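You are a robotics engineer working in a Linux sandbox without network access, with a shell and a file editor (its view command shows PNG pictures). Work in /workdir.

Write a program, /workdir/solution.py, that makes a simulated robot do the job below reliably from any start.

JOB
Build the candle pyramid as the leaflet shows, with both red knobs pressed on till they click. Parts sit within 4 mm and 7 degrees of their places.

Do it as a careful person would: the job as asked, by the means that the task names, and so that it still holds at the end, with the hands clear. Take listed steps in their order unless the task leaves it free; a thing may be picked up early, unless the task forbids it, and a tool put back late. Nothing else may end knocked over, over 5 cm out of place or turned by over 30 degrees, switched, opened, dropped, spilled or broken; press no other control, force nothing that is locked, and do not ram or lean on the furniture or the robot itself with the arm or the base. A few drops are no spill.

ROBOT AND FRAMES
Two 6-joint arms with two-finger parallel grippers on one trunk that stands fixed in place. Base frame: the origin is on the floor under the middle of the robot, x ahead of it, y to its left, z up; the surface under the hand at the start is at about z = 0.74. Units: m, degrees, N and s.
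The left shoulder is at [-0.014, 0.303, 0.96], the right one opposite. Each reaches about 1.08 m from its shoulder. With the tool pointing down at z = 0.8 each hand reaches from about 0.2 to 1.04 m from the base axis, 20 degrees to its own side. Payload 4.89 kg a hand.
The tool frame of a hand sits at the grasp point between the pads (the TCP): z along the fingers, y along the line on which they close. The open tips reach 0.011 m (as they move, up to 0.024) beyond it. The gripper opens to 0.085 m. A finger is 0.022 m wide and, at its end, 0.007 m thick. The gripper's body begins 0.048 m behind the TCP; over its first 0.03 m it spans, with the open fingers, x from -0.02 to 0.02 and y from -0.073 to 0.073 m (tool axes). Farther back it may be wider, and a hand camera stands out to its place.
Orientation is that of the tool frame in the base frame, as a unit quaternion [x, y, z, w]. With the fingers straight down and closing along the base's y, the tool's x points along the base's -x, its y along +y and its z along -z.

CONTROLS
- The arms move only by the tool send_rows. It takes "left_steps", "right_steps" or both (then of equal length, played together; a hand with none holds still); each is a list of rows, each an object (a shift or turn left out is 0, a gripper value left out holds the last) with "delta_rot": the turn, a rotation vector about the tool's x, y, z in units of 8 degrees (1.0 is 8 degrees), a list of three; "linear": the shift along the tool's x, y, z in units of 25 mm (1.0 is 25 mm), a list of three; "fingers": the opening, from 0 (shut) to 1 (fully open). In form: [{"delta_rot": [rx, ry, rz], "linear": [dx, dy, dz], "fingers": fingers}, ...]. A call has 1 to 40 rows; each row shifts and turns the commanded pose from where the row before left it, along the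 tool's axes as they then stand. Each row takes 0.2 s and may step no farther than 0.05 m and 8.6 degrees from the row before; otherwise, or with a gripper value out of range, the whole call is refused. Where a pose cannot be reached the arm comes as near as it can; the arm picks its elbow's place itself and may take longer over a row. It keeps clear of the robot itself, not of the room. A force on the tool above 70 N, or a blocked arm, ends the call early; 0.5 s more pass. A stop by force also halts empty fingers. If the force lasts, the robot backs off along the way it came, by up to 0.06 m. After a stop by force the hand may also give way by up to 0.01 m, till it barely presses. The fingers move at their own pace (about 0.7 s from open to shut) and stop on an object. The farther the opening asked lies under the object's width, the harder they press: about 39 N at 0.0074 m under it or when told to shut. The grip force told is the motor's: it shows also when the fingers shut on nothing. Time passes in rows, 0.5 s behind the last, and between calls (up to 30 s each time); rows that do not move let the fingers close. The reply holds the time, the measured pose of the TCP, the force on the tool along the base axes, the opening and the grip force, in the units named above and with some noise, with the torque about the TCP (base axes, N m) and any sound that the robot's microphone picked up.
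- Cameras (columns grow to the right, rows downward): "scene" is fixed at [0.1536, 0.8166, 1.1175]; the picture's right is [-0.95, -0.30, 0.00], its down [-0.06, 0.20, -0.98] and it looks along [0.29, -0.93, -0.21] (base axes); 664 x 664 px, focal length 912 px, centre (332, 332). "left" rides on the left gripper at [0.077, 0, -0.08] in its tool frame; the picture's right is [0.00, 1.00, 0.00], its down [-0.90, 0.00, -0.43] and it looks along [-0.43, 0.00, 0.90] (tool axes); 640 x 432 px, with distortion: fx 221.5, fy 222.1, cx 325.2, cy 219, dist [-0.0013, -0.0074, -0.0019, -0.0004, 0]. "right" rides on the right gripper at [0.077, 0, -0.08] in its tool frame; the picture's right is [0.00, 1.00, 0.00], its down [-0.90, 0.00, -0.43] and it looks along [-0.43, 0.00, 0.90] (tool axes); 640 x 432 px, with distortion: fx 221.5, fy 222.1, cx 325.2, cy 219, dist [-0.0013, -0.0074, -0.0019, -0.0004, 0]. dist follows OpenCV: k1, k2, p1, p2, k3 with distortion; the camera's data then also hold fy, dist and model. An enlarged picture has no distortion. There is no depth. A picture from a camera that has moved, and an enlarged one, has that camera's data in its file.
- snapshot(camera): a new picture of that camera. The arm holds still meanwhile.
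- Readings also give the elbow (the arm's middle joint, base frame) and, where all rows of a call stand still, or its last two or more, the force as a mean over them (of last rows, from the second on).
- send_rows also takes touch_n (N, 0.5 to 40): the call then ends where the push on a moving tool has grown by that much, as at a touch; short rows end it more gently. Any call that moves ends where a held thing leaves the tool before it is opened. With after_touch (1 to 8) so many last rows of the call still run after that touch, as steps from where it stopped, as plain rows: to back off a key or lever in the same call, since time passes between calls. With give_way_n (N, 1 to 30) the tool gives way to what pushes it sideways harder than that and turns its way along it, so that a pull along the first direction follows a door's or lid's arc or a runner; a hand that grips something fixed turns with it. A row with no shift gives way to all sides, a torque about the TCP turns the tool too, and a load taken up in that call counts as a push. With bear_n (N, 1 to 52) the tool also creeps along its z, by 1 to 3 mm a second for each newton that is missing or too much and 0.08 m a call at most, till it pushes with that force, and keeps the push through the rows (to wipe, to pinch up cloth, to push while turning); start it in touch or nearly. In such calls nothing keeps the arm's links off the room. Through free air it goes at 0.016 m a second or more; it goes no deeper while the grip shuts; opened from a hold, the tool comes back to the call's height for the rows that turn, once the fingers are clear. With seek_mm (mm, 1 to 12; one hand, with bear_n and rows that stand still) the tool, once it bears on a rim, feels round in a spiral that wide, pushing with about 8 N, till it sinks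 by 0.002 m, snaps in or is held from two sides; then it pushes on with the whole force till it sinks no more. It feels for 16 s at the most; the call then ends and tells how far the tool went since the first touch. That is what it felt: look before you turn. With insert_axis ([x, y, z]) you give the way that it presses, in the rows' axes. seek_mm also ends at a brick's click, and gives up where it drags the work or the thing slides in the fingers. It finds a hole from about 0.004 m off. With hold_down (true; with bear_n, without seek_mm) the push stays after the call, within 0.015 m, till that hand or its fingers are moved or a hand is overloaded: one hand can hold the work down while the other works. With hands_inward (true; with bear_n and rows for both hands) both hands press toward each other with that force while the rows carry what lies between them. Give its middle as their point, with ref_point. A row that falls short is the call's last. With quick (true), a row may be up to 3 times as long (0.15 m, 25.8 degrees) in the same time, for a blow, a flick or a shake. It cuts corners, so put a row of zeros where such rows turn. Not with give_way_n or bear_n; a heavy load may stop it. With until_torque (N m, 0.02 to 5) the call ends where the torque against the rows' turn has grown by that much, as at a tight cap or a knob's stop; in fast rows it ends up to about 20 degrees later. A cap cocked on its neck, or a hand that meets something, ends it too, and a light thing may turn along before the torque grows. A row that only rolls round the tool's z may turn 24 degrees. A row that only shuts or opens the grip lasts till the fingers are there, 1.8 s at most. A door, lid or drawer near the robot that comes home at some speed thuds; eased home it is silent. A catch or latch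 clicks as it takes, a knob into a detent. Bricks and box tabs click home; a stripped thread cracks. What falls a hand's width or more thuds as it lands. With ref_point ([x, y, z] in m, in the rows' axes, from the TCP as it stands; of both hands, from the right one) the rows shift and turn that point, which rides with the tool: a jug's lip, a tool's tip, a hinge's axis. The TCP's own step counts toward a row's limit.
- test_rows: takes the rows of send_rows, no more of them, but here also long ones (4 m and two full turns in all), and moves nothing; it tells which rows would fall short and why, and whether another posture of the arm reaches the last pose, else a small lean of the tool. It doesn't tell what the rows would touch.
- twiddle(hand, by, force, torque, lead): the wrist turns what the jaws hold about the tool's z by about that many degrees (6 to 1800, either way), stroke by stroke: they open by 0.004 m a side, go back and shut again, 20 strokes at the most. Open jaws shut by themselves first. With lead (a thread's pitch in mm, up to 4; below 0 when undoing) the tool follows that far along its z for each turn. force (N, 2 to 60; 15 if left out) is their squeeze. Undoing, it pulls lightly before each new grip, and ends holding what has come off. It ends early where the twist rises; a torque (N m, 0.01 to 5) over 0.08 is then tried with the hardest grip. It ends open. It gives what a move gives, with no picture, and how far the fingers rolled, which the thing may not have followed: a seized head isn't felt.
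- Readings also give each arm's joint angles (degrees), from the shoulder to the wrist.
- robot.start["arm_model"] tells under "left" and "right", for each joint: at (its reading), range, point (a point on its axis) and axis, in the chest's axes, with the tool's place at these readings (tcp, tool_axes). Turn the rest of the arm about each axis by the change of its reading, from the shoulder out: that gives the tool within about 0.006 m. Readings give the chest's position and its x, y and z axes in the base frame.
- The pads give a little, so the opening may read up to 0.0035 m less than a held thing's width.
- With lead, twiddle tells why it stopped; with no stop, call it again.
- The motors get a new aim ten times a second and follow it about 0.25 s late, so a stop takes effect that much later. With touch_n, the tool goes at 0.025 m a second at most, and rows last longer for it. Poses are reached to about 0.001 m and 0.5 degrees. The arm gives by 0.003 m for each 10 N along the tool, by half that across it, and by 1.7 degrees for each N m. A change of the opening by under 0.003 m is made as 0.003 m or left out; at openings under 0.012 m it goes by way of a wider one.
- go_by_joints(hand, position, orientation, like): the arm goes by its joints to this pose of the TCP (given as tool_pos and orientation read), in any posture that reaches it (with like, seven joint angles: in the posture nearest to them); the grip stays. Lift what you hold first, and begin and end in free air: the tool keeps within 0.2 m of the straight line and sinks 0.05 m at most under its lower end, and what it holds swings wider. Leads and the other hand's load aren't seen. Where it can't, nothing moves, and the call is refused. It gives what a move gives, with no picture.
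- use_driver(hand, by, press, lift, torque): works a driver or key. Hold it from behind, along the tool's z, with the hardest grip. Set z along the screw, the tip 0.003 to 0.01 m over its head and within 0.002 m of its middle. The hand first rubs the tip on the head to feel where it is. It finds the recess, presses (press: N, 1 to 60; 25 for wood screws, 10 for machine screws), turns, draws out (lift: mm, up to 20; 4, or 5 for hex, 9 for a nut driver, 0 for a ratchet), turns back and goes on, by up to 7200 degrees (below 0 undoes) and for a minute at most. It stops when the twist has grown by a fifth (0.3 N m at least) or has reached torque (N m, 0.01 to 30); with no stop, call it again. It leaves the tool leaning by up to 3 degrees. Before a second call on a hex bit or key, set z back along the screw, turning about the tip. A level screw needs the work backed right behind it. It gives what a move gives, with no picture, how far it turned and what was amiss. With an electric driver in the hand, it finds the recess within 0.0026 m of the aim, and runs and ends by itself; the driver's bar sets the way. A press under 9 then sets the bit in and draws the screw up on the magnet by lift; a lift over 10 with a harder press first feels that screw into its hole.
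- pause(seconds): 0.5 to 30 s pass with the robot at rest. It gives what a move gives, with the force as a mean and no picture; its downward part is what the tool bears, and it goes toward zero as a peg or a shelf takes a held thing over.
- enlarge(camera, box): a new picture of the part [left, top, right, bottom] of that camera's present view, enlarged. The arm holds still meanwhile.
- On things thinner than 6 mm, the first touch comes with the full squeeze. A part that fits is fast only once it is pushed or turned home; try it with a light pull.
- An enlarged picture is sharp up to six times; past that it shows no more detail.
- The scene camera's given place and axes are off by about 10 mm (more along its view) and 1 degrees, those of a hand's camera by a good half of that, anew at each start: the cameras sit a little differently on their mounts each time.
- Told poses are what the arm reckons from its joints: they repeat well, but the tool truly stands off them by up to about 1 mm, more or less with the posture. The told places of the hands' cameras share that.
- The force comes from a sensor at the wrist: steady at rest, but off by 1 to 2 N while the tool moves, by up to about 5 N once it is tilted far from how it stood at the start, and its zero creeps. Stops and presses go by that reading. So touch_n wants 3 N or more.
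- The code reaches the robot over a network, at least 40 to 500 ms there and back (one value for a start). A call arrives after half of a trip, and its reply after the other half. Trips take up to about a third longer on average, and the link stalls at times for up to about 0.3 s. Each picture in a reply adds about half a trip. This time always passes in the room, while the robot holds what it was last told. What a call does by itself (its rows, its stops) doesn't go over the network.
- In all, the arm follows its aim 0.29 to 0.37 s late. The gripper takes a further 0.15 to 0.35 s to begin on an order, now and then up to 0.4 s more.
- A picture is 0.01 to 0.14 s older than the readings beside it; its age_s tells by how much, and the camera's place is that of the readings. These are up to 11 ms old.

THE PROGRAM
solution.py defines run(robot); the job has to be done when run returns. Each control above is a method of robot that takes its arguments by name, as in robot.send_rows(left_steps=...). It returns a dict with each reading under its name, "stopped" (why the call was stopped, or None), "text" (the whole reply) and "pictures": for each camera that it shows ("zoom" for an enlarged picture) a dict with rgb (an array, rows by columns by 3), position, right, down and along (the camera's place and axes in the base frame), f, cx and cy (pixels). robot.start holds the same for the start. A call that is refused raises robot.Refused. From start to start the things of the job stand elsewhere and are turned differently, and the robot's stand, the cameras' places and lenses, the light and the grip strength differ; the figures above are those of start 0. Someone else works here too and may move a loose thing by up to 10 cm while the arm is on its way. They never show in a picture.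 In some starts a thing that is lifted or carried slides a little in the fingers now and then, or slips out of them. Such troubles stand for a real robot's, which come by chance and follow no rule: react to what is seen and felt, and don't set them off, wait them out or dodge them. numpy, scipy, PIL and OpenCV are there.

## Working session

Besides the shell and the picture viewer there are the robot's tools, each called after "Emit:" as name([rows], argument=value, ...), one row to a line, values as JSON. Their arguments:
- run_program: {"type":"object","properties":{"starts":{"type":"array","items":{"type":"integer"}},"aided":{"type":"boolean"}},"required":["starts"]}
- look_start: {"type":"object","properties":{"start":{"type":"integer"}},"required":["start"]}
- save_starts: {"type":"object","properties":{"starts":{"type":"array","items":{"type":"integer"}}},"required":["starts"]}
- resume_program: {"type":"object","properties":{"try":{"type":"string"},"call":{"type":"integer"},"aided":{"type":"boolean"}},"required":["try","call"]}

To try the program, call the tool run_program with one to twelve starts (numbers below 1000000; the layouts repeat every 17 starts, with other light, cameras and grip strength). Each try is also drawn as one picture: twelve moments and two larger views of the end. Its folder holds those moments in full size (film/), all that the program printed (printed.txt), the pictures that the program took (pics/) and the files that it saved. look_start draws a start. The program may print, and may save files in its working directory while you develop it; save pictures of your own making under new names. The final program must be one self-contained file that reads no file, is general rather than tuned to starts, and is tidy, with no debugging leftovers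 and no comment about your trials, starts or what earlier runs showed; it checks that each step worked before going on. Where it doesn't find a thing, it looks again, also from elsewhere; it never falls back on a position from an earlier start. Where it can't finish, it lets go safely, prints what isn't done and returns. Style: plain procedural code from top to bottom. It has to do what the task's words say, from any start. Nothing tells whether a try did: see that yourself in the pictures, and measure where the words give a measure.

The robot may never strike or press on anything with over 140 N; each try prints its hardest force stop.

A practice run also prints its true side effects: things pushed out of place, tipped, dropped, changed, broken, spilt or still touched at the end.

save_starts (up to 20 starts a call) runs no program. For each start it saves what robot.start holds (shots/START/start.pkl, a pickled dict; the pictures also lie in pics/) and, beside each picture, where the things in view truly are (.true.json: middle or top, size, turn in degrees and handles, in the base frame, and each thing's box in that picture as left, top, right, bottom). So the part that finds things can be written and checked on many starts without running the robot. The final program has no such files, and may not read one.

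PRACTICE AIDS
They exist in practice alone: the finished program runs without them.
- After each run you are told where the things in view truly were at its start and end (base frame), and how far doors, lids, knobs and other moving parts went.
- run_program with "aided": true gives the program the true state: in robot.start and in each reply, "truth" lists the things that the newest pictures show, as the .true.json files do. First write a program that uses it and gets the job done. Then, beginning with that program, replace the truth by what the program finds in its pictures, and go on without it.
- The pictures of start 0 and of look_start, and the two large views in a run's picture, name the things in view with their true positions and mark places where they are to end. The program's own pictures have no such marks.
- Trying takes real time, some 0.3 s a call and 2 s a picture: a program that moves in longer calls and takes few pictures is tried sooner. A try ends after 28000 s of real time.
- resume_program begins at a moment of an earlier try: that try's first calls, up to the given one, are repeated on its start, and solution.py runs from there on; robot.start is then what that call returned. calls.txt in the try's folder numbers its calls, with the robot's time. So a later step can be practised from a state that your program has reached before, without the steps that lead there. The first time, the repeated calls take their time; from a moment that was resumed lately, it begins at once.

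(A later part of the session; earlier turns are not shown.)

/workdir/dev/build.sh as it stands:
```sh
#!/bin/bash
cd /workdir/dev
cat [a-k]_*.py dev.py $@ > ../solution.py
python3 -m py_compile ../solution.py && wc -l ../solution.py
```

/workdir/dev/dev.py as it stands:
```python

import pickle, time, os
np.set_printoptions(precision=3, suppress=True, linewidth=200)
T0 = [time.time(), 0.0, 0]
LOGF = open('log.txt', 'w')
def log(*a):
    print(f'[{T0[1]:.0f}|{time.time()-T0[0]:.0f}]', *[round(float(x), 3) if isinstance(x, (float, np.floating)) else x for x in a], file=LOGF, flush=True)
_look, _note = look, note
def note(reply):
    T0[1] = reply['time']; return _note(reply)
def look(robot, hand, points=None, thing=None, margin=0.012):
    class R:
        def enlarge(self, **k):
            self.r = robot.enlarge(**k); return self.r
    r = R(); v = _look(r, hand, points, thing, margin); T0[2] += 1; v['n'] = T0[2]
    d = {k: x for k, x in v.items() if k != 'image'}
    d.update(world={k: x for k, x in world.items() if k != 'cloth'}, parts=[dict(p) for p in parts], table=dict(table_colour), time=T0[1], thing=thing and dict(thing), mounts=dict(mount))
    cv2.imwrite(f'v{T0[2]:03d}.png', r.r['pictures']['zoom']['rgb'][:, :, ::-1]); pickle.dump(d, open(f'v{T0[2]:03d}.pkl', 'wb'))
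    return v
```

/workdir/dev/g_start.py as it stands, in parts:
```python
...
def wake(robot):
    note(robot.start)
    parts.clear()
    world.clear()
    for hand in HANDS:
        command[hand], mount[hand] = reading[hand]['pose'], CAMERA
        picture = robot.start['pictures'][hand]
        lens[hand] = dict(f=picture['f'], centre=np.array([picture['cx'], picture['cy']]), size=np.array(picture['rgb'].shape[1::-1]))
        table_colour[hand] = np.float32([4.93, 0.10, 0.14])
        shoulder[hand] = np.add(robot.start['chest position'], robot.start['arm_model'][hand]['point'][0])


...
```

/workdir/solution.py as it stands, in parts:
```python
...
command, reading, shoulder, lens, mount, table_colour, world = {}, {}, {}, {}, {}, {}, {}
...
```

Emit:
run_program(starts=[1,7])

```text
start 1: the program crashed; ended at 1 s after 2 calls; force stops 0; side effects: none; picture: runs/011_start1/film.png
truly, at the start (base frame, m): pyramid base middle [0.639, 0.068, 0.751], turned -53.0 degrees; thin candle middle [0.429, 0.209, 0.778], turned -45.0 degrees; thin candle middle [0.478, 0.159, 0.778], turned -45.0 degrees; thin candle middle [0.469, 0.248, 0.778], turned -45.0 degrees; thin candle middle [0.518, 0.198, 0.778], turned -45.0 degrees; turned pillar middle [0.492, 0.306, 0.814], turned -45.0 degrees; turned pillar middle [0.576, 0.22, 0.814], turned -45.0 degrees; wooden tree middle [0.388, 0.169, 0.778], turned -45.0 degrees; wooden snowman middle [0.437, 0.119, 0.777], turned -45.0 degrees; thin spindle middle [0.534, 0.263, 0.817], turned -45.0 degrees; white turntable middle [0.772, -0.127, 0.767], turned -48.0 degrees; green beam middle [0.737, -0.213, 0.764], turned -48.0 degrees; vane wheel middle [0.968, -0.19, 0.778], turned -121.0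 degrees; round knob middle [0.816, -0.229, 0.768], turned 132.0 degrees; round knob middle [0.816, -0.311, 0.768], turned -80.0 degrees; green t-shirt middle [0.614, 0.416, 0.775], its own corners (two of the hem, then the upper outer ends) [[0.56, 0.332, 0.742], [0.634, 0.386, 0.741], [0.715, 0.417, 0.741], [0.521, 0.461, 0.741]], the middle of its top edge [0.655, 0.512, 0.748], 22% lying open
truly, at the end (base frame, m): pyramid base middle [0.639, 0.068, 0.751], turned -53.0 degrees; thin candle middle [0.429, 0.209, 0.778], turned -45.0 degrees; thin candle middle [0.478, 0.159, 0.778], turned -45.0 degrees; thin candle middle [0.469, 0.248, 0.778], turned -45.0 degrees; thin candle middle [0.518, 0.198, 0.778], turned -45.0 degrees; turned pillar middle [0.492, 0.306, 0.814], turned -45.0 degrees; turned pillar middle [0.576, 0.22, 0.814], turned -45.0 degrees; wooden tree middle [0.388, 0.169, 0.778], turned -45.0 degrees; wooden snowman middle [0.437, 0.119, 0.777], turned -45.0 degrees; thin spindle middle [0.534, 0.263, 0.817], turned -45.0 degrees; white turntable middle [0.772, -0.127, 0.767], turned -48.0 degrees; green beam middle [0.737, -0.213, 0.764], turned -48.0 degrees; vane wheel middle [0.968, -0.19, 0.778], turned -121.0 degrees; round knob middle [0.816, -0.229, 0.768], turned 132.0 degrees; round knob middle [0.816, -0.311, 0.768], turned -80.0 degrees; green t-shirt middle [0.614, 0.416, 0.775], its own corners (two of the hem, then the upper outer ends) [[0.56, 0.332, 0.742], [0.634, 0.386, 0.741], [0.715, 0.417, 0.741], [0.521, 0.461, 0.741]], the middle of its top edge [0.655, 0.512, 0.748], 22% lying open
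Traceback (most recent call last):
  File "solution.py", line 1280, in run
    get_ready(robot)
    ~~~~~~~~~^^^^^^^
  File "solution.py", line 1036, in get_ready
    make_room(robot, hand)
    ~~~~~~~~~^^^^^^^^^^^^^
  File "solution.py", line 875, in make_room
    park(robot, HANDS[hand == 'left'])
    ~~~~^^^^^^^^^^^^^^^^^^^^^^^^^^^^^^
  File "solution.py", line 870, in park
    fly(robot, hand, parking(hand))
    ~~~^^^^^^^^^^^^^^^^^^^^^^^^^^^^
  File "solution.py", line 843, in fly
    start, tree = command[hand], obstacles(cloth=True)
                                 ~~~~~~~~~^^^^^^^^^^^^
  File "solution.py", line 819, in obstacles
    return cKDTree(np.vstack(points + [world['cloth']] * (cloth and 'cloth' in world)))
                                       ~~~~~^^^^^^^^^
KeyError: 'cloth'

start 7: the program crashed; ended at 1 s after 2 calls; force stops 0; side effects: none; picture: runs/011_start7/film.png
truly, at the start (base frame, m): pyramid base middle [0.715, 0.106, 0.751], turned 58.0 degrees; thin candle middle [0.464, 0.242, 0.778], turned -45.0 degrees; thin candle middle [0.514, 0.193, 0.778], turned -45.0 degrees; thin candle middle [0.504, 0.282, 0.778], turned -45.0 degrees; thin candle middle [0.553, 0.232, 0.778], turned -45.0 degrees; turned pillar middle [0.526, 0.34, 0.814], turned -45.0 degrees; turned pillar middle [0.611, 0.255, 0.814], turned -45.0 degrees; wooden tree middle [0.42, 0.09, 0.751], turned 155.0 degrees; wooden snowman middle [0.321, 0.182, 0.752], turned 13.0 degrees; thin spindle middle [0.569, 0.297, 0.817], turned -45.0 degrees; white turntable middle [0.81, -0.085, 0.767], turned -45.0 degrees; green beam middle [0.78, -0.172, 0.764], turned -45.0 degrees; vane wheel middle [0.955, -0.104, 0.778], turned -45.0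 degrees; round knob middle [0.916, -0.233, 0.768], turned 111.0 degrees; round knob middle [0.882, -0.261, 0.768], turned 32.0 degrees; green t-shirt middle [0.65, 0.451, 0.775], its own corners (two of the hem, then the upper outer ends) [[0.596, 0.367, 0.742], [0.669, 0.421, 0.741], [0.75, 0.452, 0.741], [0.556, 0.496, 0.741]], the middle of its top edge [0.691, 0.548, 0.748], 22% lying open
truly, at the end (base frame, m): pyramid base middle [0.715, 0.106, 0.751], turned 58.0 degrees; thin candle middle [0.464, 0.242, 0.778], turned -45.0 degrees; thin candle middle [0.514, 0.193, 0.778], turned -45.0 degrees; thin candle middle [0.504, 0.282, 0.778], turned -45.0 degrees; thin candle middle [0.553, 0.232, 0.778], turned -45.0 degrees; turned pillar middle [0.526, 0.34, 0.814], turned -45.0 degrees; turned pillar middle [0.611, 0.255, 0.814], turned -45.0 degrees; wooden tree middle [0.42, 0.09, 0.751], turned 155.0 degrees; wooden snowman middle [0.321, 0.182, 0.752], turned 13.0 degrees; thin spindle middle [0.569, 0.297, 0.817], turned -45.0 degrees; white turntable middle [0.81, -0.085, 0.767], turned -45.0 degrees; green beam middle [0.78, -0.172, 0.764], turned -45.0 degrees; vane wheel middle [0.955, -0.104, 0.778], turned -45.0 degrees; round knob middle [0.916, -0.233, 0.768], turned 111.0 degrees; round knob middle [0.882, -0.261, 0.768], turned 32.0 degrees; green t-shirt middle [0.65, 0.451, 0.775], its own corners (two of the hem, then the upper outer ends) [[0.596, 0.367, 0.742], [0.669, 0.421, 0.741], [0.75, 0.452, 0.741], [0.556, 0.496, 0.741]], the middle of its top edge [0.691, 0.548, 0.748], 22% lying open
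Traceback (most recent call last):
  File "solution.py", line 1280, in run
    get_ready(robot)
    ~~~~~~~~~^^^^^^^
  File "solution.py", line 1036, in get_ready
    make_room(robot, hand)
    ~~~~~~~~~^^^^^^^^^^^^^
  File "solution.py", line 875, in make_room
    park(robot, HANDS[hand == 'left'])
    ~~~~^^^^^^^^^^^^^^^^^^^^^^^^^^^^^^
  File "solution.py", line 870, in park
    fly(robot, hand, parking(hand))
    ~~~^^^^^^^^^^^^^^^^^^^^^^^^^^^^
  File "solution.py", line 843, in fly
    start, tree = command[hand], obstacles(cloth=True)
                                 ~~~~~~~~~^^^^^^^^^^^^
  File "solution.py", line 819, in obstacles
    return cKDTree(np.vstack(points + [world['cloth']] * (cloth and 'cloth' in world)))
                                       ~~~~~^^^^^^^^^
KeyError: 'cloth'
```

```bash
cd /workdir/dev; python3 - <<'E'
s=open('f_plan.py').read()
s=s.replace("[world['cloth']] * (cloth and 'cloth' in world)","[world['cloth']] * cloth")
open('f_plan.py','w').write(s)
s=open('g_start.py').read()
s=s.replace("    world.clear()\n","    world.clear()\n    world['cloth'] = np.zeros((0, 3))\n")
open('g_start.py','w').write(s)
E
./build.sh; python3 -m pyflakes ../solution.py 2>&1 | head
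```

```text
1308 ../solution.py
python3.13: No module named pyflakes
```

Emit:
run_program(starts=[7])

```text
start 7: the program ran to its end; ended at 269 s after 145 calls; force stops 0; side effects: pyramid tree is still touched; picture: runs/012_start7/film.png
truly, at the start (base frame, m): pyramid base middle [0.715, 0.106, 0.751], turned 58.0 degrees; thin candle middle [0.464, 0.242, 0.778], turned -45.0 degrees; thin candle middle [0.514, 0.193, 0.778], turned -45.0 degrees; thin candle middle [0.504, 0.282, 0.778], turned -45.0 degrees; thin candle middle [0.553, 0.232, 0.778], turned -45.0 degrees; turned pillar middle [0.526, 0.34, 0.814], turned -45.0 degrees; turned pillar middle [0.611, 0.255, 0.814], turned -45.0 degrees; wooden tree middle [0.42, 0.09, 0.751], turned 155.0 degrees; wooden snowman middle [0.321, 0.182, 0.752], turned 13.0 degrees; thin spindle middle [0.569, 0.297, 0.817], turned -45.0 degrees; white turntable middle [0.81, -0.085, 0.767], turned -45.0 degrees; green beam middle [0.78, -0.172, 0.764], turned -45.0 degrees; vane wheel middle [0.955, -0.104, 0.778], turned -45.0 degrees; round knob middle [0.916, -0.233, 0.768], turned 111.0 degrees; round knob middle [0.882, -0.261, 0.768], turned 32.0 degrees; green t-shirt middle [0.65, 0.451, 0.775], its own corners (two of the hem, then the upper outer ends) [[0.596, 0.367, 0.742], [0.669, 0.421, 0.741], [0.75, 0.452, 0.741], [0.556, 0.496, 0.741]], the middle of its top edge [0.691, 0.548, 0.748], 22% lying open
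truly, at the end (base frame, m): pyramid base middle [0.715, 0.106, 0.751], turned 58.0 degrees; thin candle middle [0.464, 0.242, 0.778], turned -45.0 degrees; thin candle middle [0.514, 0.193, 0.778], turned -45.0 degrees; thin candle middle [0.504, 0.282, 0.778], turned -45.0 degrees; thin candle middle [0.553, 0.232, 0.778], turned -45.0 degrees; turned pillar middle [0.526, 0.34, 0.814], turned -45.0 degrees; turned pillar middle [0.611, 0.255, 0.814], turned -45.0 degrees; wooden tree middle [0.703, 0.102, 0.822], turned 36.0 degrees; wooden snowman middle [0.321, 0.182, 0.752], turned 13.0 degrees; thin spindle middle [0.569, 0.297, 0.817], turned -45.0 degrees; white turntable middle [0.716, 0.106, 0.771], turned -130.0 degrees; green beam middle [0.78, -0.172, 0.764], turned -45.0 degrees; vane wheel middle [0.955, -0.104, 0.778], turned -45.0 degrees; round knob middle [0.916, -0.233, 0.768], turned 111.0 degrees; round knob middle [0.882, -0.261, 0.768], turned 32.0 degrees; pyramid leaflet middle [0.9, 0.254, 0.873], turned -42.0 degrees
the tree does not go in
```

```bash
cd /workdir; cat runs/012_start7/log.txt | head -150; ls runs/012_start7 | head -100
```

```text
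[6|7] cal right 0 [0.582 0.017 0.937] [0.714 0.094 0.76 ] 0.962
[11|10] cal right -80 [0.739 0.04  0.961] [0.726 0.102 0.763] 0.997
[15|13] cal right -150 [0.743 0.076 0.957] [0.721 0.114 0.765] 0.982
[20|18] cal right 0 [0.696 0.08  0.937] [0.714 0.096 0.764] 0.985
[24|21] cal right 80 [0.686 0.137 0.961] [0.705 0.105 0.764] 0.935
[28|24] cal right 150 [0.718 0.122 0.957] [0.711 0.115 0.764] 0.977
[28|24] mount right [5.023 3.402 5.491] [-0.205  0.65   0.516] [0.715 0.106 0.76 ] 57.816 1.015
[43|36] overview right [9, 10, 11, 12]
[52|43] cal left 0 [0.563 0.151 0.937] [0.712 0.102 0.767] 0.988
[57|46] cal left -80 [0.69  0.055 0.961] [0.721 0.105 0.767] 1.0
[60|49] cal left -150 [0.751 0.068 0.952] [0.718 0.111 0.767] 0.997
[66|53] cal left 0 [0.718 0.105 0.939] [0.717 0.1   0.767] 0.971
[70|57] cal left 80 [0.722 0.162 0.961] [0.71  0.105 0.767] 0.95
[74|60] cal left 150 [0.734 0.127 0.956] [0.711 0.11  0.766] 0.977
[74|60] mount left [ 5.422 -3.035  6.047] [ 0.325 -0.067 -0.04 ] [0.715 0.106 0.76 ] 58.015 0.821
[90|72] overview left [19, 20, 21, 22]
[90|73] leaflet 0.852
[90|74] small board 0.656 0.914
[90|74] large board 0.534 0.863
[90|75]   found turntable 0.888 [ 0.808 -0.082  0.767] 0
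[90|76]   found beam 0.875 [ 0.78  -0.174  0.764] 0
[90|77]   found candle 0.836 [0.553 0.233 0.781] 0
[90|77]   found candle 0.835 [0.515 0.193 0.781] 0
[90|77]   found candle 0.807 [0.503 0.283 0.781] 0
[90|77]   found candle 0.76 [0.463 0.243 0.781] 0
[90|78]   found knob 0.858 [ 0.88  -0.264  0.768] 0
[90|78]   found knob 0.842 [ 0.915 -0.234  0.768] 0
[90|79]   found wheel 0.809 [ 0.958 -0.107  0.778] 0
[90|83]   found spindle 0.752 [0.57  0.298 0.817] 0
[90|84]   found pillar 0.725 [0.528 0.336 0.814] 0
[90|84]   found pillar 0.706 [0.613 0.258 0.814] 0
[90|85]   found tree 0.7 [0.418 0.088 0.752] 99
[90|85]   found snowman 0.498 [0.32  0.183 0.752] 99
[90|86] turntable (0, 0, -7.8) {'hand': 'left', 'slant': -8, 'firm': np.float64(10.602362568685546), 'cost': np.float64(0.28174813958603084)}
[112|100]   inspect turntable [23, 24] share 0.596 moved [-0.102  0.314 -1.008] at [ 0.811 -0.085  0.748] tilt 1.144
[112|101]  take {'hand': 'left', 'slant': -8, 'firm': np.float64(10.602362568685562), 'cost': np.float64(0.24800560608434322)}
[118|104]   down None [-0.455  0.24  -0.003] [-0.6 -0.5  0.5]
[119|105]    settle [ 0.455 -0.24  -0.097]
[121|106]    settle [-0.445 -0.04   0.003]
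[122|107]    settle [ 0.655 -0.04  -0.197]
[126|110]   shut 0.02 [-0.7  0.4  1.3] [ 0.245 -0.06   0.297]
[136|125]   base [25, 26] share 0.892 moved [-0.028  0.223 -0.055] 0.086 0.017
[139|129]   grip loose 27 share 0.27 foot [-0.63  -0.019 -2.99 ] turn [-0.061 -0.716  0.016]
[139|129]   grip tight 27 share 0.126 foot [ 0.056 -0.017  0.245] turn [-0.003 -0.043 -0.612]
[142|132]    settle [ 0.234  0.576 -0.404]
[144|134]    settle [ 0.034 -0.524 -0.104]
[145|135]    settle [ 0.334  0.476 -0.204]
[149|140]   lower [ 0.162 -0.26   2.716] [-1.1 -1.2  1.6] stopped in row 8 (left hand): the force on the tool changed by as much as was asked; the commanded pose now lies on the row's line, as far along as the tool got []
[157|148]   inspect turntable [28, 29] share 0.502 moved [-0.154  0.838 -0.149] at [0.715 0.107 0.752] tilt 0.519
[157|148]   seated turntable [ 0.63   0.574 -7.95 ] -7.918
[157|148] tree (0, 33, 12) {'hand': 'left', 'slant': -38, 'firm': np.float64(7.222934143098458), 'cost': np.float64(1.6982899437451486)}
[166|155]   inspect tree [30, 31] share 0.883 moved [ 4.235  1.272 -0.686] at [0.436 0.113 0.755] tilt 99.074
[166|156]  take {'hand': 'left', 'slant': -38, 'firm': np.float64(6.881984392938822), 'cost': np.float64(1.452247293564471)}
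[171|158]   down None [ 0.489 -0.6    0.23 ] [-1.8  1.   0. ]
[172|159]    settle [-0.389  0.6   -0.33 ]
[174|160]    settle [ 0.111 -0.4   -0.23 ]
[176|161]    settle [ 0.311 -0.2    0.57 ]
[179|164]   shut 0.025 [-1.6  0.8 -0.2] [ 0.689 -0.1    0.03 ]
[191|178]   inspect turntable [32, 33] share 0.556 moved [ 0.819 -0.676 -0.375] at [0.716 0.106 0.751] tilt 0.564
[194|182]   grip loose 34 share 0.968 foot [-0.297 -0.047  0.398] turn [0.045 3.027 0.   ]
[194|182]   grip tight 34 share 0.662 foot [ 0.097 -0.035  0.212] turn [-0.031  0.103  0.   ]
[202|193]    settle [ 36.776 -14.535 -12.918]
[204|195]    settle [ 36.776 -14.535 -12.918]
[205|199]    settle [ 36.776 -14.435 -12.618]
[208|204]   lower [-36.651  15.19   22.785] [-2.6  1.5  4.7] stopped in row 4 (left hand): the force on the tool changed by as much as was asked; the commanded pose now lies on the row's line, as far along as the tool got []
[212|211]    settle [ 32.995 -14.713 -13.018]
[214|214]    settle [ 32.995 -14.713 -13.018]
[215|218]    settle [ 33.095 -14.913 -12.918]
[218|224]   lower [-32.737  15.352  22.961] [-2.3  2.2  4.2] stopped in row 4 (left hand): the force on the tool changed by as much as was asked; the commanded pose now lies on the row's line, as far along as the tool got []
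[222|231]    settle [ 35.956 -15.757 -12.518]
[224|233]    settle [ 35.956 -15.757 -12.518]
[225|236]    settle [ 35.956 -15.757 -12.518]
[228|242]   lower [-35.73   16.429  22.598] [-2.1  1.5  6.1] stopped in row 4 (left hand): the force on the tool changed by as much as was asked; the commanded pose now lies on the row's line, as far along as the tool got []
[233|250]    settle [ 34.497 -14.454 -12.718]
[234|252]    settle [ 34.497 -14.454 -12.718]
[235|254]    settle [ 34.697 -14.454 -12.718]
[238|260]   lower [-34.411  15.261  22.999] [-2.7  2.3  5. ] stopped in row 3 (left hand): the force on the tool changed by as much as was asked; the commanded pose now lies on the row's line, as far along as the tool got []
[242|266]    settle [ 34.654 -15.316 -12.718]
[244|269]    settle [ 34.654 -15.316 -12.718]
[245|271]    settle [ 34.754 -15.316 -12.618]
[248|277]   lower [-34.273  16.086  22.774] [-2.8  2.2  5.2] stopped in row 4 (left hand): the force on the tool changed by as much as was asked; the commanded pose now lies on the row's line, as far along as the tool got []
[252|283]    settle [ 32.214 -13.792 -12.618]
[253|286]    settle [ 32.214 -13.792 -12.618]
[254|288]    settle [ 32.314 -13.692 -12.518]
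[257|293]   lower [-32.09   14.604  22.892] [-2.4  2.2  5.2] stopped in row 4 (left hand): the force on the tool changed by as much as was asked; the commanded pose now lies on the row's line, as far along as the tool got []
[262|300]    settle [ 36.837 -16.478 -12.818]
[263|302]    settle [ 36.837 -16.478 -12.818]
[265|305]    settle [ 36.637 -16.378 -12.718]
[268|311]   lower [-36.295  17.235  23.021] [-1.8  2.3  4.1] stopped in row 4 (left hand): the force on the tool changed by as much as was asked; the commanded pose now lies on the row's line, as far along as the tool got []
[269|313] TROUBLE the tree does not go in
calls.txt
film
film.png
log.txt
pics
printed.txt
solution.py
v001.pkl
v001.png
v002.pkl
v002.png
v003.pkl
v003.png
v004.pkl
v004.png
v005.pkl
v005.png
v006.pkl
v006.png
v007.pkl
v007.png
v008.pkl
v008.png
v009.pkl
v009.png
v010.pkl
v010.png
v011.pkl
v011.png
v012.pkl
v012.png
v013.pkl
v013.png
v014.pkl
v014.png
v015.pkl
v015.png
v016.pkl
v016.png
v017.pkl
v017.png
v018.pkl
v018.png
v019.pkl
v019.png
v020.pkl
v020.png
v021.pkl
v021.png
v022.pkl
v022.png
v023.pkl
v023.png
v024.pkl
v024.png
v025.pkl
v025.png
v026.pkl
v026.png
v027.pkl
v027.png
v028.pkl
v028.png
v029.pkl
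v029.png
v030.pkl
v030.png
v031.pkl
v031.png
v032.pkl
v032.png
v033.pkl
v033.png
v034.pkl
v034.png
```

```bash
cd /workdir/dev; cat a_head.py b_shapes.py c_arm.py
```

```text
"""Build the candle pyramid: turntable, figures, candles, pillars, spindle, beam, knobs, vane wheel.

Poses are 4 x 4 matrices in the base frame, in metres; shapes are given in millimetres. A part's
frame lies in the middle of its lower end, with z along its axis.
"""
import functools
import itertools

import cv2
import numpy as np
from scipy import ndimage
from scipy.optimize import least_squares
from scipy.spatial import cKDTree
from scipy.spatial.transform import Rotation

MM = 0.001
X, Y, Z = np.eye(3)
HANDS = ('left', 'right')
SIDE = {'left': -1, 'right': 1}
TABLE, BOARD, BASE = 0.740, 0.758, 0.760
RED, GREEN, ORANGE, WHITE, BLACK, PALE, BRASS, BARE = range(8)

command, reading, shoulder, lens, mount, table_colour, world = {}, {}, {}, {}, {}, {}, {}
parts = []


class Trouble(Exception):
    """A step did not work out."""


# ---------------------------------------------------------------- geometry

def unit(v):
    v = np.asarray(v, float)
    return v / np.maximum(np.linalg.norm(v, axis=-1, keepdims=True), 1e-12)


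def turn(axis, degrees):
    x, y, z = unit(axis)
    cross, a = np.array([[0, -z, y], [z, 0, -x], [-y, x, 0]]), np.radians(degrees)
    return np.eye(3) + np.sin(a) * cross + (1 - np.cos(a)) * cross @ cross


def frame(position=(0, 0, 0), axes=np.eye(3)):
    pose = np.eye(4)
    pose[:3, :3], pose[:3, 3] = axes, position
    return pose


def shifted(pose, shift):
    return frame(pose[:3, 3] + shift, pose[:3, :3])


def nudged(pose, step):
    return pose @ frame(step[:3], Rotation.from_rotvec(step[3:]).as_matrix())


def inv(pose):
    return frame(-pose[:3, :3].T @ pose[:3, 3], pose[:3, :3].T)


def carry(pose, points):
    return np.asarray(points, float) @ pose[:3, :3].T + pose[:3, 3]


def heading(v):
    return np.degrees(np.arctan2(v[1], v[0]))


def toward(degrees):
    return np.array([np.cos(np.radians(degrees)), np.sin(np.radians(degrees)), 0])


def wrap(angle, period=360):
    return (angle + period / 2) % period - period / 2


def angle_between(a, b):
    return np.degrees(np.arccos(np.clip(unit(a) @ unit(b), -1, 1)))


def raised(pose, height):
    return shifted(pose, height * Z)


def spun(pose, degrees):
    return pose @ frame(axes=turn(Z, degrees))


def tilt(pose):
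    return angle_between(pose[:3, 2], Z)


def apart(a, b):
    """Distance between two poses, seen from above."""
    return np.linalg.norm((a - b)[:2, 3])


def pointing(yaw, lean=0.0, roll=0.0):
    """Tool axes with the fingers down, leaning toward the heading yaw; the camera is behind them at roll 0."""
    return turn(Z, yaw) @ np.diag([-1.0, 1, -1]) @ turn(Y, -lean) @ turn(Z, roll)


# ---------------------------------------------------------------- shapes

def circle(x, y, z, radius, n=32):
    """Points and tangents of a level circle."""
    a = np.arange(n) * 2 * np.pi / n
    ring = np.column_stack([np.cos(a), np.sin(a), 0 * a])
    return np.hstack([[x, y, z] + radius * ring, ring[:, [1, 0, 2]] * [-1, 1, 0]])


def lines(corners, n=10, closed=True):
    """Points and tangents along the lines from corner to corner."""
    corners, t = np.asarray(corners, float), (np.arange(n)[:, None] + 0.5) / n
    ends = zip(corners if closed else corners[:-1], np.roll(corners, -1, 0))
    return np.vstack([np.hstack([a + (b - a) * t, np.tile(unit(b - a), (n, 1))]) for a, b in ends])


def rectangle(half_x, half_y, z):
    return [(half_x, half_y, z), (-half_x, half_y, z), (-half_x, -half_y, z), (half_x, -half_y, z)]


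def regular(n, radius, z, first=0.0):
    return [radius * toward(first + 360 * k / n) + z * Z for k in range(n)]


def grid(*ranges, step=2.0):
    axes = [np.linspace(a, b, int(np.ceil((b - a) / step)) + 1) for a, b in ranges]
    return np.stack(np.meshgrid(*axes), -1).reshape(-1, len(axes))


def box_skin(half_x, half_y, low, high, step=2.0):
    points = grid((-half_x, half_x), (-half_y, half_y), (low, high), step=step)
    return points[(abs(points[:, 0]) == half_x) | (abs(points[:, 1]) == half_y) | np.isin(points[:, 2], (low, high))]


def turned_skin(profile, step=2.0):
    corners = np.array([(0, profile[0][1]), *profile, (0, profile[-1][1])], float)
    rings = [np.linspace(a, b, int(np.linalg.norm(b - a) / step) + 2)[1:] for a, b in zip(corners, corners[1:])]
    return np.vstack([circle(0, 0, z, r, int(2 * np.pi * r / step) + 1)[:, :3] for r, z in np.vstack(rings)])


def turned_outline(profile, eye, creases=()):
    """Points and tangents of the outline that a turned shape shows to the eye, and of the creases at these heights."""
    profile = np.array([(0, profile[0][1]), *profile, (0, profile[-1][1])], float)
    along = unit(np.diff(profile, axis=0))
    normals, bearing, far = along[:, ::-1] * [1, -1], np.arctan2(eye[1], eye[0]), np.hypot(eye[0], eye[1])
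    spacing = max(1.0, (profile[-1, 1] - profile[0, 1]) / 70)
    curves = []
    for i, (nr, nz) in enumerate(normals):
        (r, z), end = profile[i], profile[i + 1]
        grazing = (nr * r - nz * (eye[2] - z)) / max(nr * far, 1e-9)
        n = int(np.linalg.norm(end - profile[i]) / spacing)
        if abs(grazing) < 1 and n:
            line = profile[i] + (end - profile[i]) * (np.arange(n)[:, None] + 0.5) / n
            for a in bearing + np.arccos(grazing) * np.array([1, -1]):
                plane = np.array([[np.cos(a), np.sin(a), 0], Z])
                curves.append(np.hstack([line @ plane, np.tile(along[i] @ plane, (n, 1))]))
        if i:
            ring = circle(0, 0, z, r, int(np.clip(6 * r / spacing, 32, 64)))
            below, above = ((ring[:, :2] @ eye[:2] / r - r) * m[0] + (eye[2] - z) * m[1] > 0 for m in normals[i - 1:i + 1])
            bulges = normals[i - 1] @ along[i] < 0
            curves.append(ring[(below != above) & bulges | (below | above) & (z in creases)])
    return unhidden(np.vstack(curves), profile, eye)


def unhidden(curves, profile, eye):
    """Those points of the curves that the turned shape does not hide from the eye."""
    profile = np.array(profile, float)
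    ray = curves[:, None, :3] + unit(eye - curves[:, :3])[:, None] * np.geomspace(0.7, 120, 40)[:, None]
    radius = np.interp(ray[..., 2], profile[:, 1] + 1e-4 * np.arange(len(profile)), profile[:, 0], left=0, right=0)
    return curves[~(np.hypot(ray[..., 0], ray[..., 1]) < radius - 0.1).any(1)]


def facing(curves, eye):
    """Tells where the outer side of an anticlockwise level curve faces the eye."""
    return (np.cross(curves[:, 3:], Z) * (eye - curves[:, :3])).sum(1) > 0


CUPS = [(51, 51), (-51, 51), (-51, -51), (51, -51)]
POSTS = [(70, 0), (-70, 0)]
NICHES = [(0, 33), (0, -33)]
PEG = [(3, 0), (4, 1.3), (4, 7)]
PROFILE = {
    'tree': PEG + [(9, 7), (9, 12), (13, 12), (13, 21), (8, 28), (11, 28), (11, 33), (5, 41), (7.5, 41), (1, 55)],
    'snowman': PEG + [(9, 7), (10, 10), (12.5, 14), (12.5, 22), (10.5, 26.3), (7.5, 29), (8.5, 30.5), (7.3, 32),
                      (8.5, 34.5), (9, 37.7), (8.1, 40.8), (6.2, 43.6), (9, 43.6), (9, 45.5), (6, 45.5), (6, 53)],
    'candle': [(5.8, 0), (7, 2.2), (7, 57), (2, 63), (0.65, 63), (0.65, 69)],
    'pillar': [(3.7, 0), (4.85, 1.8), (4.85, 10), (9, 10), (9, 21), (7.5, 25.6), (9, 31.5), (7.5, 37.5), (9, 43), (9, 75),
               (7.5, 80), (9, 85), (9, 110), (4, 110), (4, 130), (2.7, 132)],
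    'spindle': [(3, 0), (4, 1.5), (4, 138.5), (3, 140)],
    'turntable': [(8.6, 0), (10, 2), (10, 10), (49, 10), (49, 19), (11, 19), (11, 38), (10, 39)],
    'knob': [(8, 0), (11, 4), (12, 9), (11, 14), (9, 18), (3, 21)],
    'wheel': [(14, 0), (14, 20), (9, 22), (9, 38.7), (7.7, 40)]}
CREASES = {'tree': (12,), 'snowman': (29, 32)}
VANE = [(15, -2.8, 8.4), (77, -12.5, 1.9), (82, 0, 10.6), (77, 12.5, 19.3), (15, 2.8, 12.6)]
PLATE = {'small board': (85, 115), 'large board': (135, 140)}
LEAFLET = np.array([(0, 210, 2), (0, -210, 2), (155, -210, 282), (155, 210, 282)])


def outline(kind, eye):
    """Points (mm) and tangents of the edges that a thing shows to an eye at this place in its frame."""
    if kind == 'base':
        rings = [(x, y, 1.4, 14.9, 7.6) for x, y in CUPS] + [(0, 0, 2.2, 21.9, 10.7)]
        outer, inner = (np.vstack([circle(*ring[:3], ring[k]) for ring in rings]) for k in (3, 4))
        return np.vstack([outer[~facing(outer, eye)], inner[facing(inner, eye)], lines(regular(8, 99.55, 0, 22.5), 14),
                          *[circle(x, y, 0, 5.15) for x, y in POSTS]])
    if kind in PLATE:
        return lines(rectangle(*PLATE[kind], 0), 40)
    if kind == 'leaflet':
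        return lines(LEAFLET, 40)
    if kind == 'beam':
        top, low = lines(rectangle(85, 12, 12), 24), lines(rectangle(85, 12, 0), 24)
        return np.vstack([top[~facing(top, eye)], low[facing(low, eye)], *[circle(x, 0, 12, 4.8) for x in (-70, 0, 70)]])
    if kind == 'turntable':
        hub = PROFILE[kind][5:]
        disc = np.vstack([lines(regular(16, 50, 19), 5), *[circle(x, y, 19, 4.5) for x, y in NICHES]])
        return np.vstack([turned_outline(hub, eye, (19,)), circle(0, 0, 39, 4.5), unhidden(disc, hub, eye)])
    curves = turned_outline(PROFILE[kind], eye, CREASES.get(kind, ()))
    if kind == 'wheel':
        vanes = np.vstack([lines(np.array(VANE) @ turn(Z, 36 * k).T, 4, closed=False) for k in range(10)])
        return np.vstack([curves[curves[:, 2] > 15], unhidden(vanes, PROFILE[kind], eye)])
    return curves


def make_skin(kind):
    """Points (m) all over a thing's surface."""
    if kind == 'base':
        points = grid((-92, 92), (-92, 92), (1, 1), step=2.5)
        rim = [lines(regular(8, 99.55, z, 22.5), 32)[:, :3] for z in (0, -4, -8, -12, -16)]
        return np.vstack([points[abs(points[:, :2]).sum(1) < 130], *rim]) * MM
    if kind in PLATE:
        points = box_skin(*PLATE[kind], -18, 0, 2.5)
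        return points[points[:, 2] > -18] * MM
    if kind == 'leaflet':
        return (LEAFLET[1] + grid((0, 1), (0, 1), step=0.015) @ (LEAFLET[[0, 2]] - LEAFLET[1])) * MM
    if kind == 'beam':
        return box_skin(85, 12, 0, 12) * MM
    points = turned_skin(PROFILE[kind])
    if kind == 'wheel':
        vane = np.vstack([np.linspace(VANE[0], VANE[1], 20) * (1 - t) + np.linspace(VANE[4], VANE[3], 20) * t
                          for t in np.linspace(0, 1, 7)] + [VANE])
        points = np.vstack([points] + [vane @ turn(Z, 36 * k).T for k in range(10)])
    return points * MM


SKIN = {kind: make_skin(kind) for kind in [*PROFILE, *PLATE, 'beam', 'base', 'leaflet']}
CAMERA = frame([0.077, 0, -0.0796], np.column_stack([Y, unit([-0.9028, 0, -0.43]), unit([-0.43, 0, 0.9028])]))


def finger_reach(width):
    """How far the finger tips stand beyond the TCP at this opening."""
    return np.interp(width, [0.008, 0.026, 0.038, 0.060, 0.085], [0.024, 0.0232, 0.022, 0.018, 0.011])


@functools.lru_cache(maxsize=64)
def hand_balls(width):
    """The gripper as balls (x, y, z, radius) in the tool frame."""
    half, tip = width / 2 / MM, finger_reach(width) / MM
    finger = [(x, half + y, tip - 0.5, 0.5) for x in (-10.5, 0, 10.5) for y in (0.5, 6.5)]
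    finger += [(x, half + 3.5, tip - z, 3.5) for x in (-7.5, -2.5, 2.5, 7.5) for z in (3.5, 8, 13, 20, 27, 34)]
    finger += [(x, half + 9.5, tip - z, 4) for x in (-4, 4) for z in (10.5, 17, 24, 31, 38)]
    for x, t in itertools.product((-10, 10), np.linspace(0, 1, 5)):
        finger += [(x, half + 8 + t * (6 - half), tip - 45 - t * (tip + 36), 8),
                   (x, half + 23 + t * (37 - 0.8 * half), tip - 53 - t * (35 + 0.3 * half), 9)]
    finger += [(x, y, -z, 15) for x in (-4, 4) for y, z in ((9, 63), (28, 82), (12, 88))]
    finger += [(x, y, -53.5, 6) for x in (-15, 15) for y in (0, 8, 16)]
    body = [(0, 0, -z, 40) for z in (128, 150, 175, 200)] + [(*(24 * toward(a))[:2], -116, 15) for a in range(0, 360, 45)]
    body += [(82, 0, -102, 21), (52, 0, -116, 12), (-44, 0, -96, 21), (-44, 0, -114, 21)]
    return np.vstack([finger, np.multiply(finger, [1, -1, 1, 1]), body]) * MM


# ---------------------------------------------------------------- the arms

def posture(hand, pose):
    """The arm's swing and its wrist's pitch, bend and roll at a tool pose, its stretch, and the lower links as balls."""
    side, (x, _, z, tcp) = SIDE[hand], pose[:3].T
    wrist = tcp - 0.242 * z
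    out = wrist - shoulder[hand]
    swing = heading(out) - side * np.degrees(np.arcsin(min(1, 0.134 / np.hypot(out[0], out[1]))))
    ahead, across = toward(swing), toward(swing + 90)
    link = unit([z[1] * across[2] - z[2] * across[1], z[2] * across[0], z[0] * across[1] - z[1] * across[0]])
    far, high = (out - 0.1 * link) @ ahead, (out - 0.1 * link)[2]
    stretch = np.hypot(far, high)
    pitch = np.degrees(np.arctan2(-link[2], link @ ahead))
    roll = side * np.degrees(np.arctan2(pose[:3, 1] @ link, -x @ link))
    angles = np.array([swing, pitch, angle_between(side * z, across), roll])
    slope = np.arctan2(high, far) - np.arccos(np.clip((stretch ** 2 + 0.392 ** 2 - 0.425 ** 2) / (0.784 * stretch), -1, 1))
    joint, forearm = wrist - 0.1 * link, np.cos(slope) * ahead + np.sin(slope) * Z
    centres = [wrist, wrist + 0.03 * link, joint, joint - side * 0.06 * across]
    centres += [joint - side * 0.127 * across - t * forearm for t in (0, 0.08, 0.16, 0.24)]
    return angles, stretch, np.column_stack([centres, np.full(len(centres), 0.058)])


def posture_axes(hand, angles):
    swing, pitch, bend, roll = angles
    return turn(Z, swing) @ turn(Y, pitch) @ turn(X, SIDE[hand] * (90 - bend)) @ pointing(0, 0, SIDE[hand] * roll)


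def reachable(hand, pose, spare=0.0):
    (swing, pitch, bend, roll), stretch, _ = posture(hand, pose)
    return (0.17 + spare < stretch < 0.810 - spare and abs(swing) < 75 and abs(pitch) < 80 and 25 < bend < 155
            and abs(roll) < 173 - 500 * spare)


def note(reply):
    for hand in HANDS:
        axes = Rotation.from_quat(reply[hand + '_orientation']).as_matrix()
        reading[hand] = dict(pose=frame(reply[hand + '_tool_pos'], axes), width=reply[hand + '_gripper_width'],
                             force=np.array(reply[hand + '_contact_force']))
    for part in parts:
        if part.get('hand'):
            part['pose'] = reading[part['hand']]['pose'] @ part['grip']
    return reply


def within_reach(hand, pose):
    """The pose, drawn toward the shoulder as far as the arm needs."""
    excess = posture(hand, pose)[1] - 0.811
    return shifted(pose, 1.2 * excess * unit((shoulder[hand] - pose[:3, 3]) * [1, 1, 0])) if excess > 0 else pose


def route(hand, start, goal, step=0.04):
    """Poses along the straight line from start to goal, with the wrist's joints turning evenly."""
    a, b = posture(hand, start)[0], posture(hand, goal)[0]
    n = int(np.linalg.norm((goal - start)[:3, 3]) / step) + 1
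    while True:
        poses = [frame(start[:3, 3] + (goal - start)[:3, 3] * t, posture_axes(hand, a + (b - a) * t))
                 for t in np.arange(1, n + 1) / n]
        widest = max(np.arccos(min(1, ((p * q)[:3, :3].sum() - 1) / 2)) for p, q in zip([start] + poses, poses))
        if widest < np.radians(8.4):
            return [within_reach(hand, pose) for pose in poses]
        n = max(n + 1, int(n * widest / np.radians(8.4)))


def send(robot, hand, poses, width=None, rest=0, **options):
    """Runs the tool through the poses, then through so many rows of rest."""
    rows, last = [], command[hand]
    for pose in poses:
        step = inv(last) @ pose
        rows.append({'linear': (step[:3, 3] / 0.025).tolist(),
                     'delta_rot': (Rotation.from_matrix(step[:3, :3]).as_rotvec(degrees=True) / 8).tolist()})
        last = pose
    rows += [{'linear': [0, 0, 0]} for _ in range(rest)]
    if width is not None:
        rows[0]['fingers'] = min(1.0, width / 0.085)
    for first in range(0, len(rows), 40):
        reply = note(robot.send_rows(**{hand + '_steps': rows[first:first + 40]}, **options))
        if reply['stopped']:
            break
    command[hand] = reading[hand]['pose'] if reply['stopped'] or 'bear_n' in options else last
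    return reply


def go(robot, hand, goal, step=0.04, **options):
    return send(robot, hand, route(hand, command[hand], goal, step), **options)



def settle(robot, hand, goal):
    """Brings the tool to a pose near by, till the readings agree with it."""
    go(robot, hand, goal, step=0.02, rest=2)
    for _ in range(3):
        miss = (goal - reading[hand]['pose'])[:3, 3]
        log('   settle', miss / MM)
        if np.hypot(miss[0], miss[1]) < 0.2 * MM:
            break
        command[hand] = reading[hand]['pose']
        go(robot, hand, goal, rest=2)


def set_fingers(robot, hand, width):
    send(robot, hand, [], width=width, rest=2)
    return reading[hand]['width']
```

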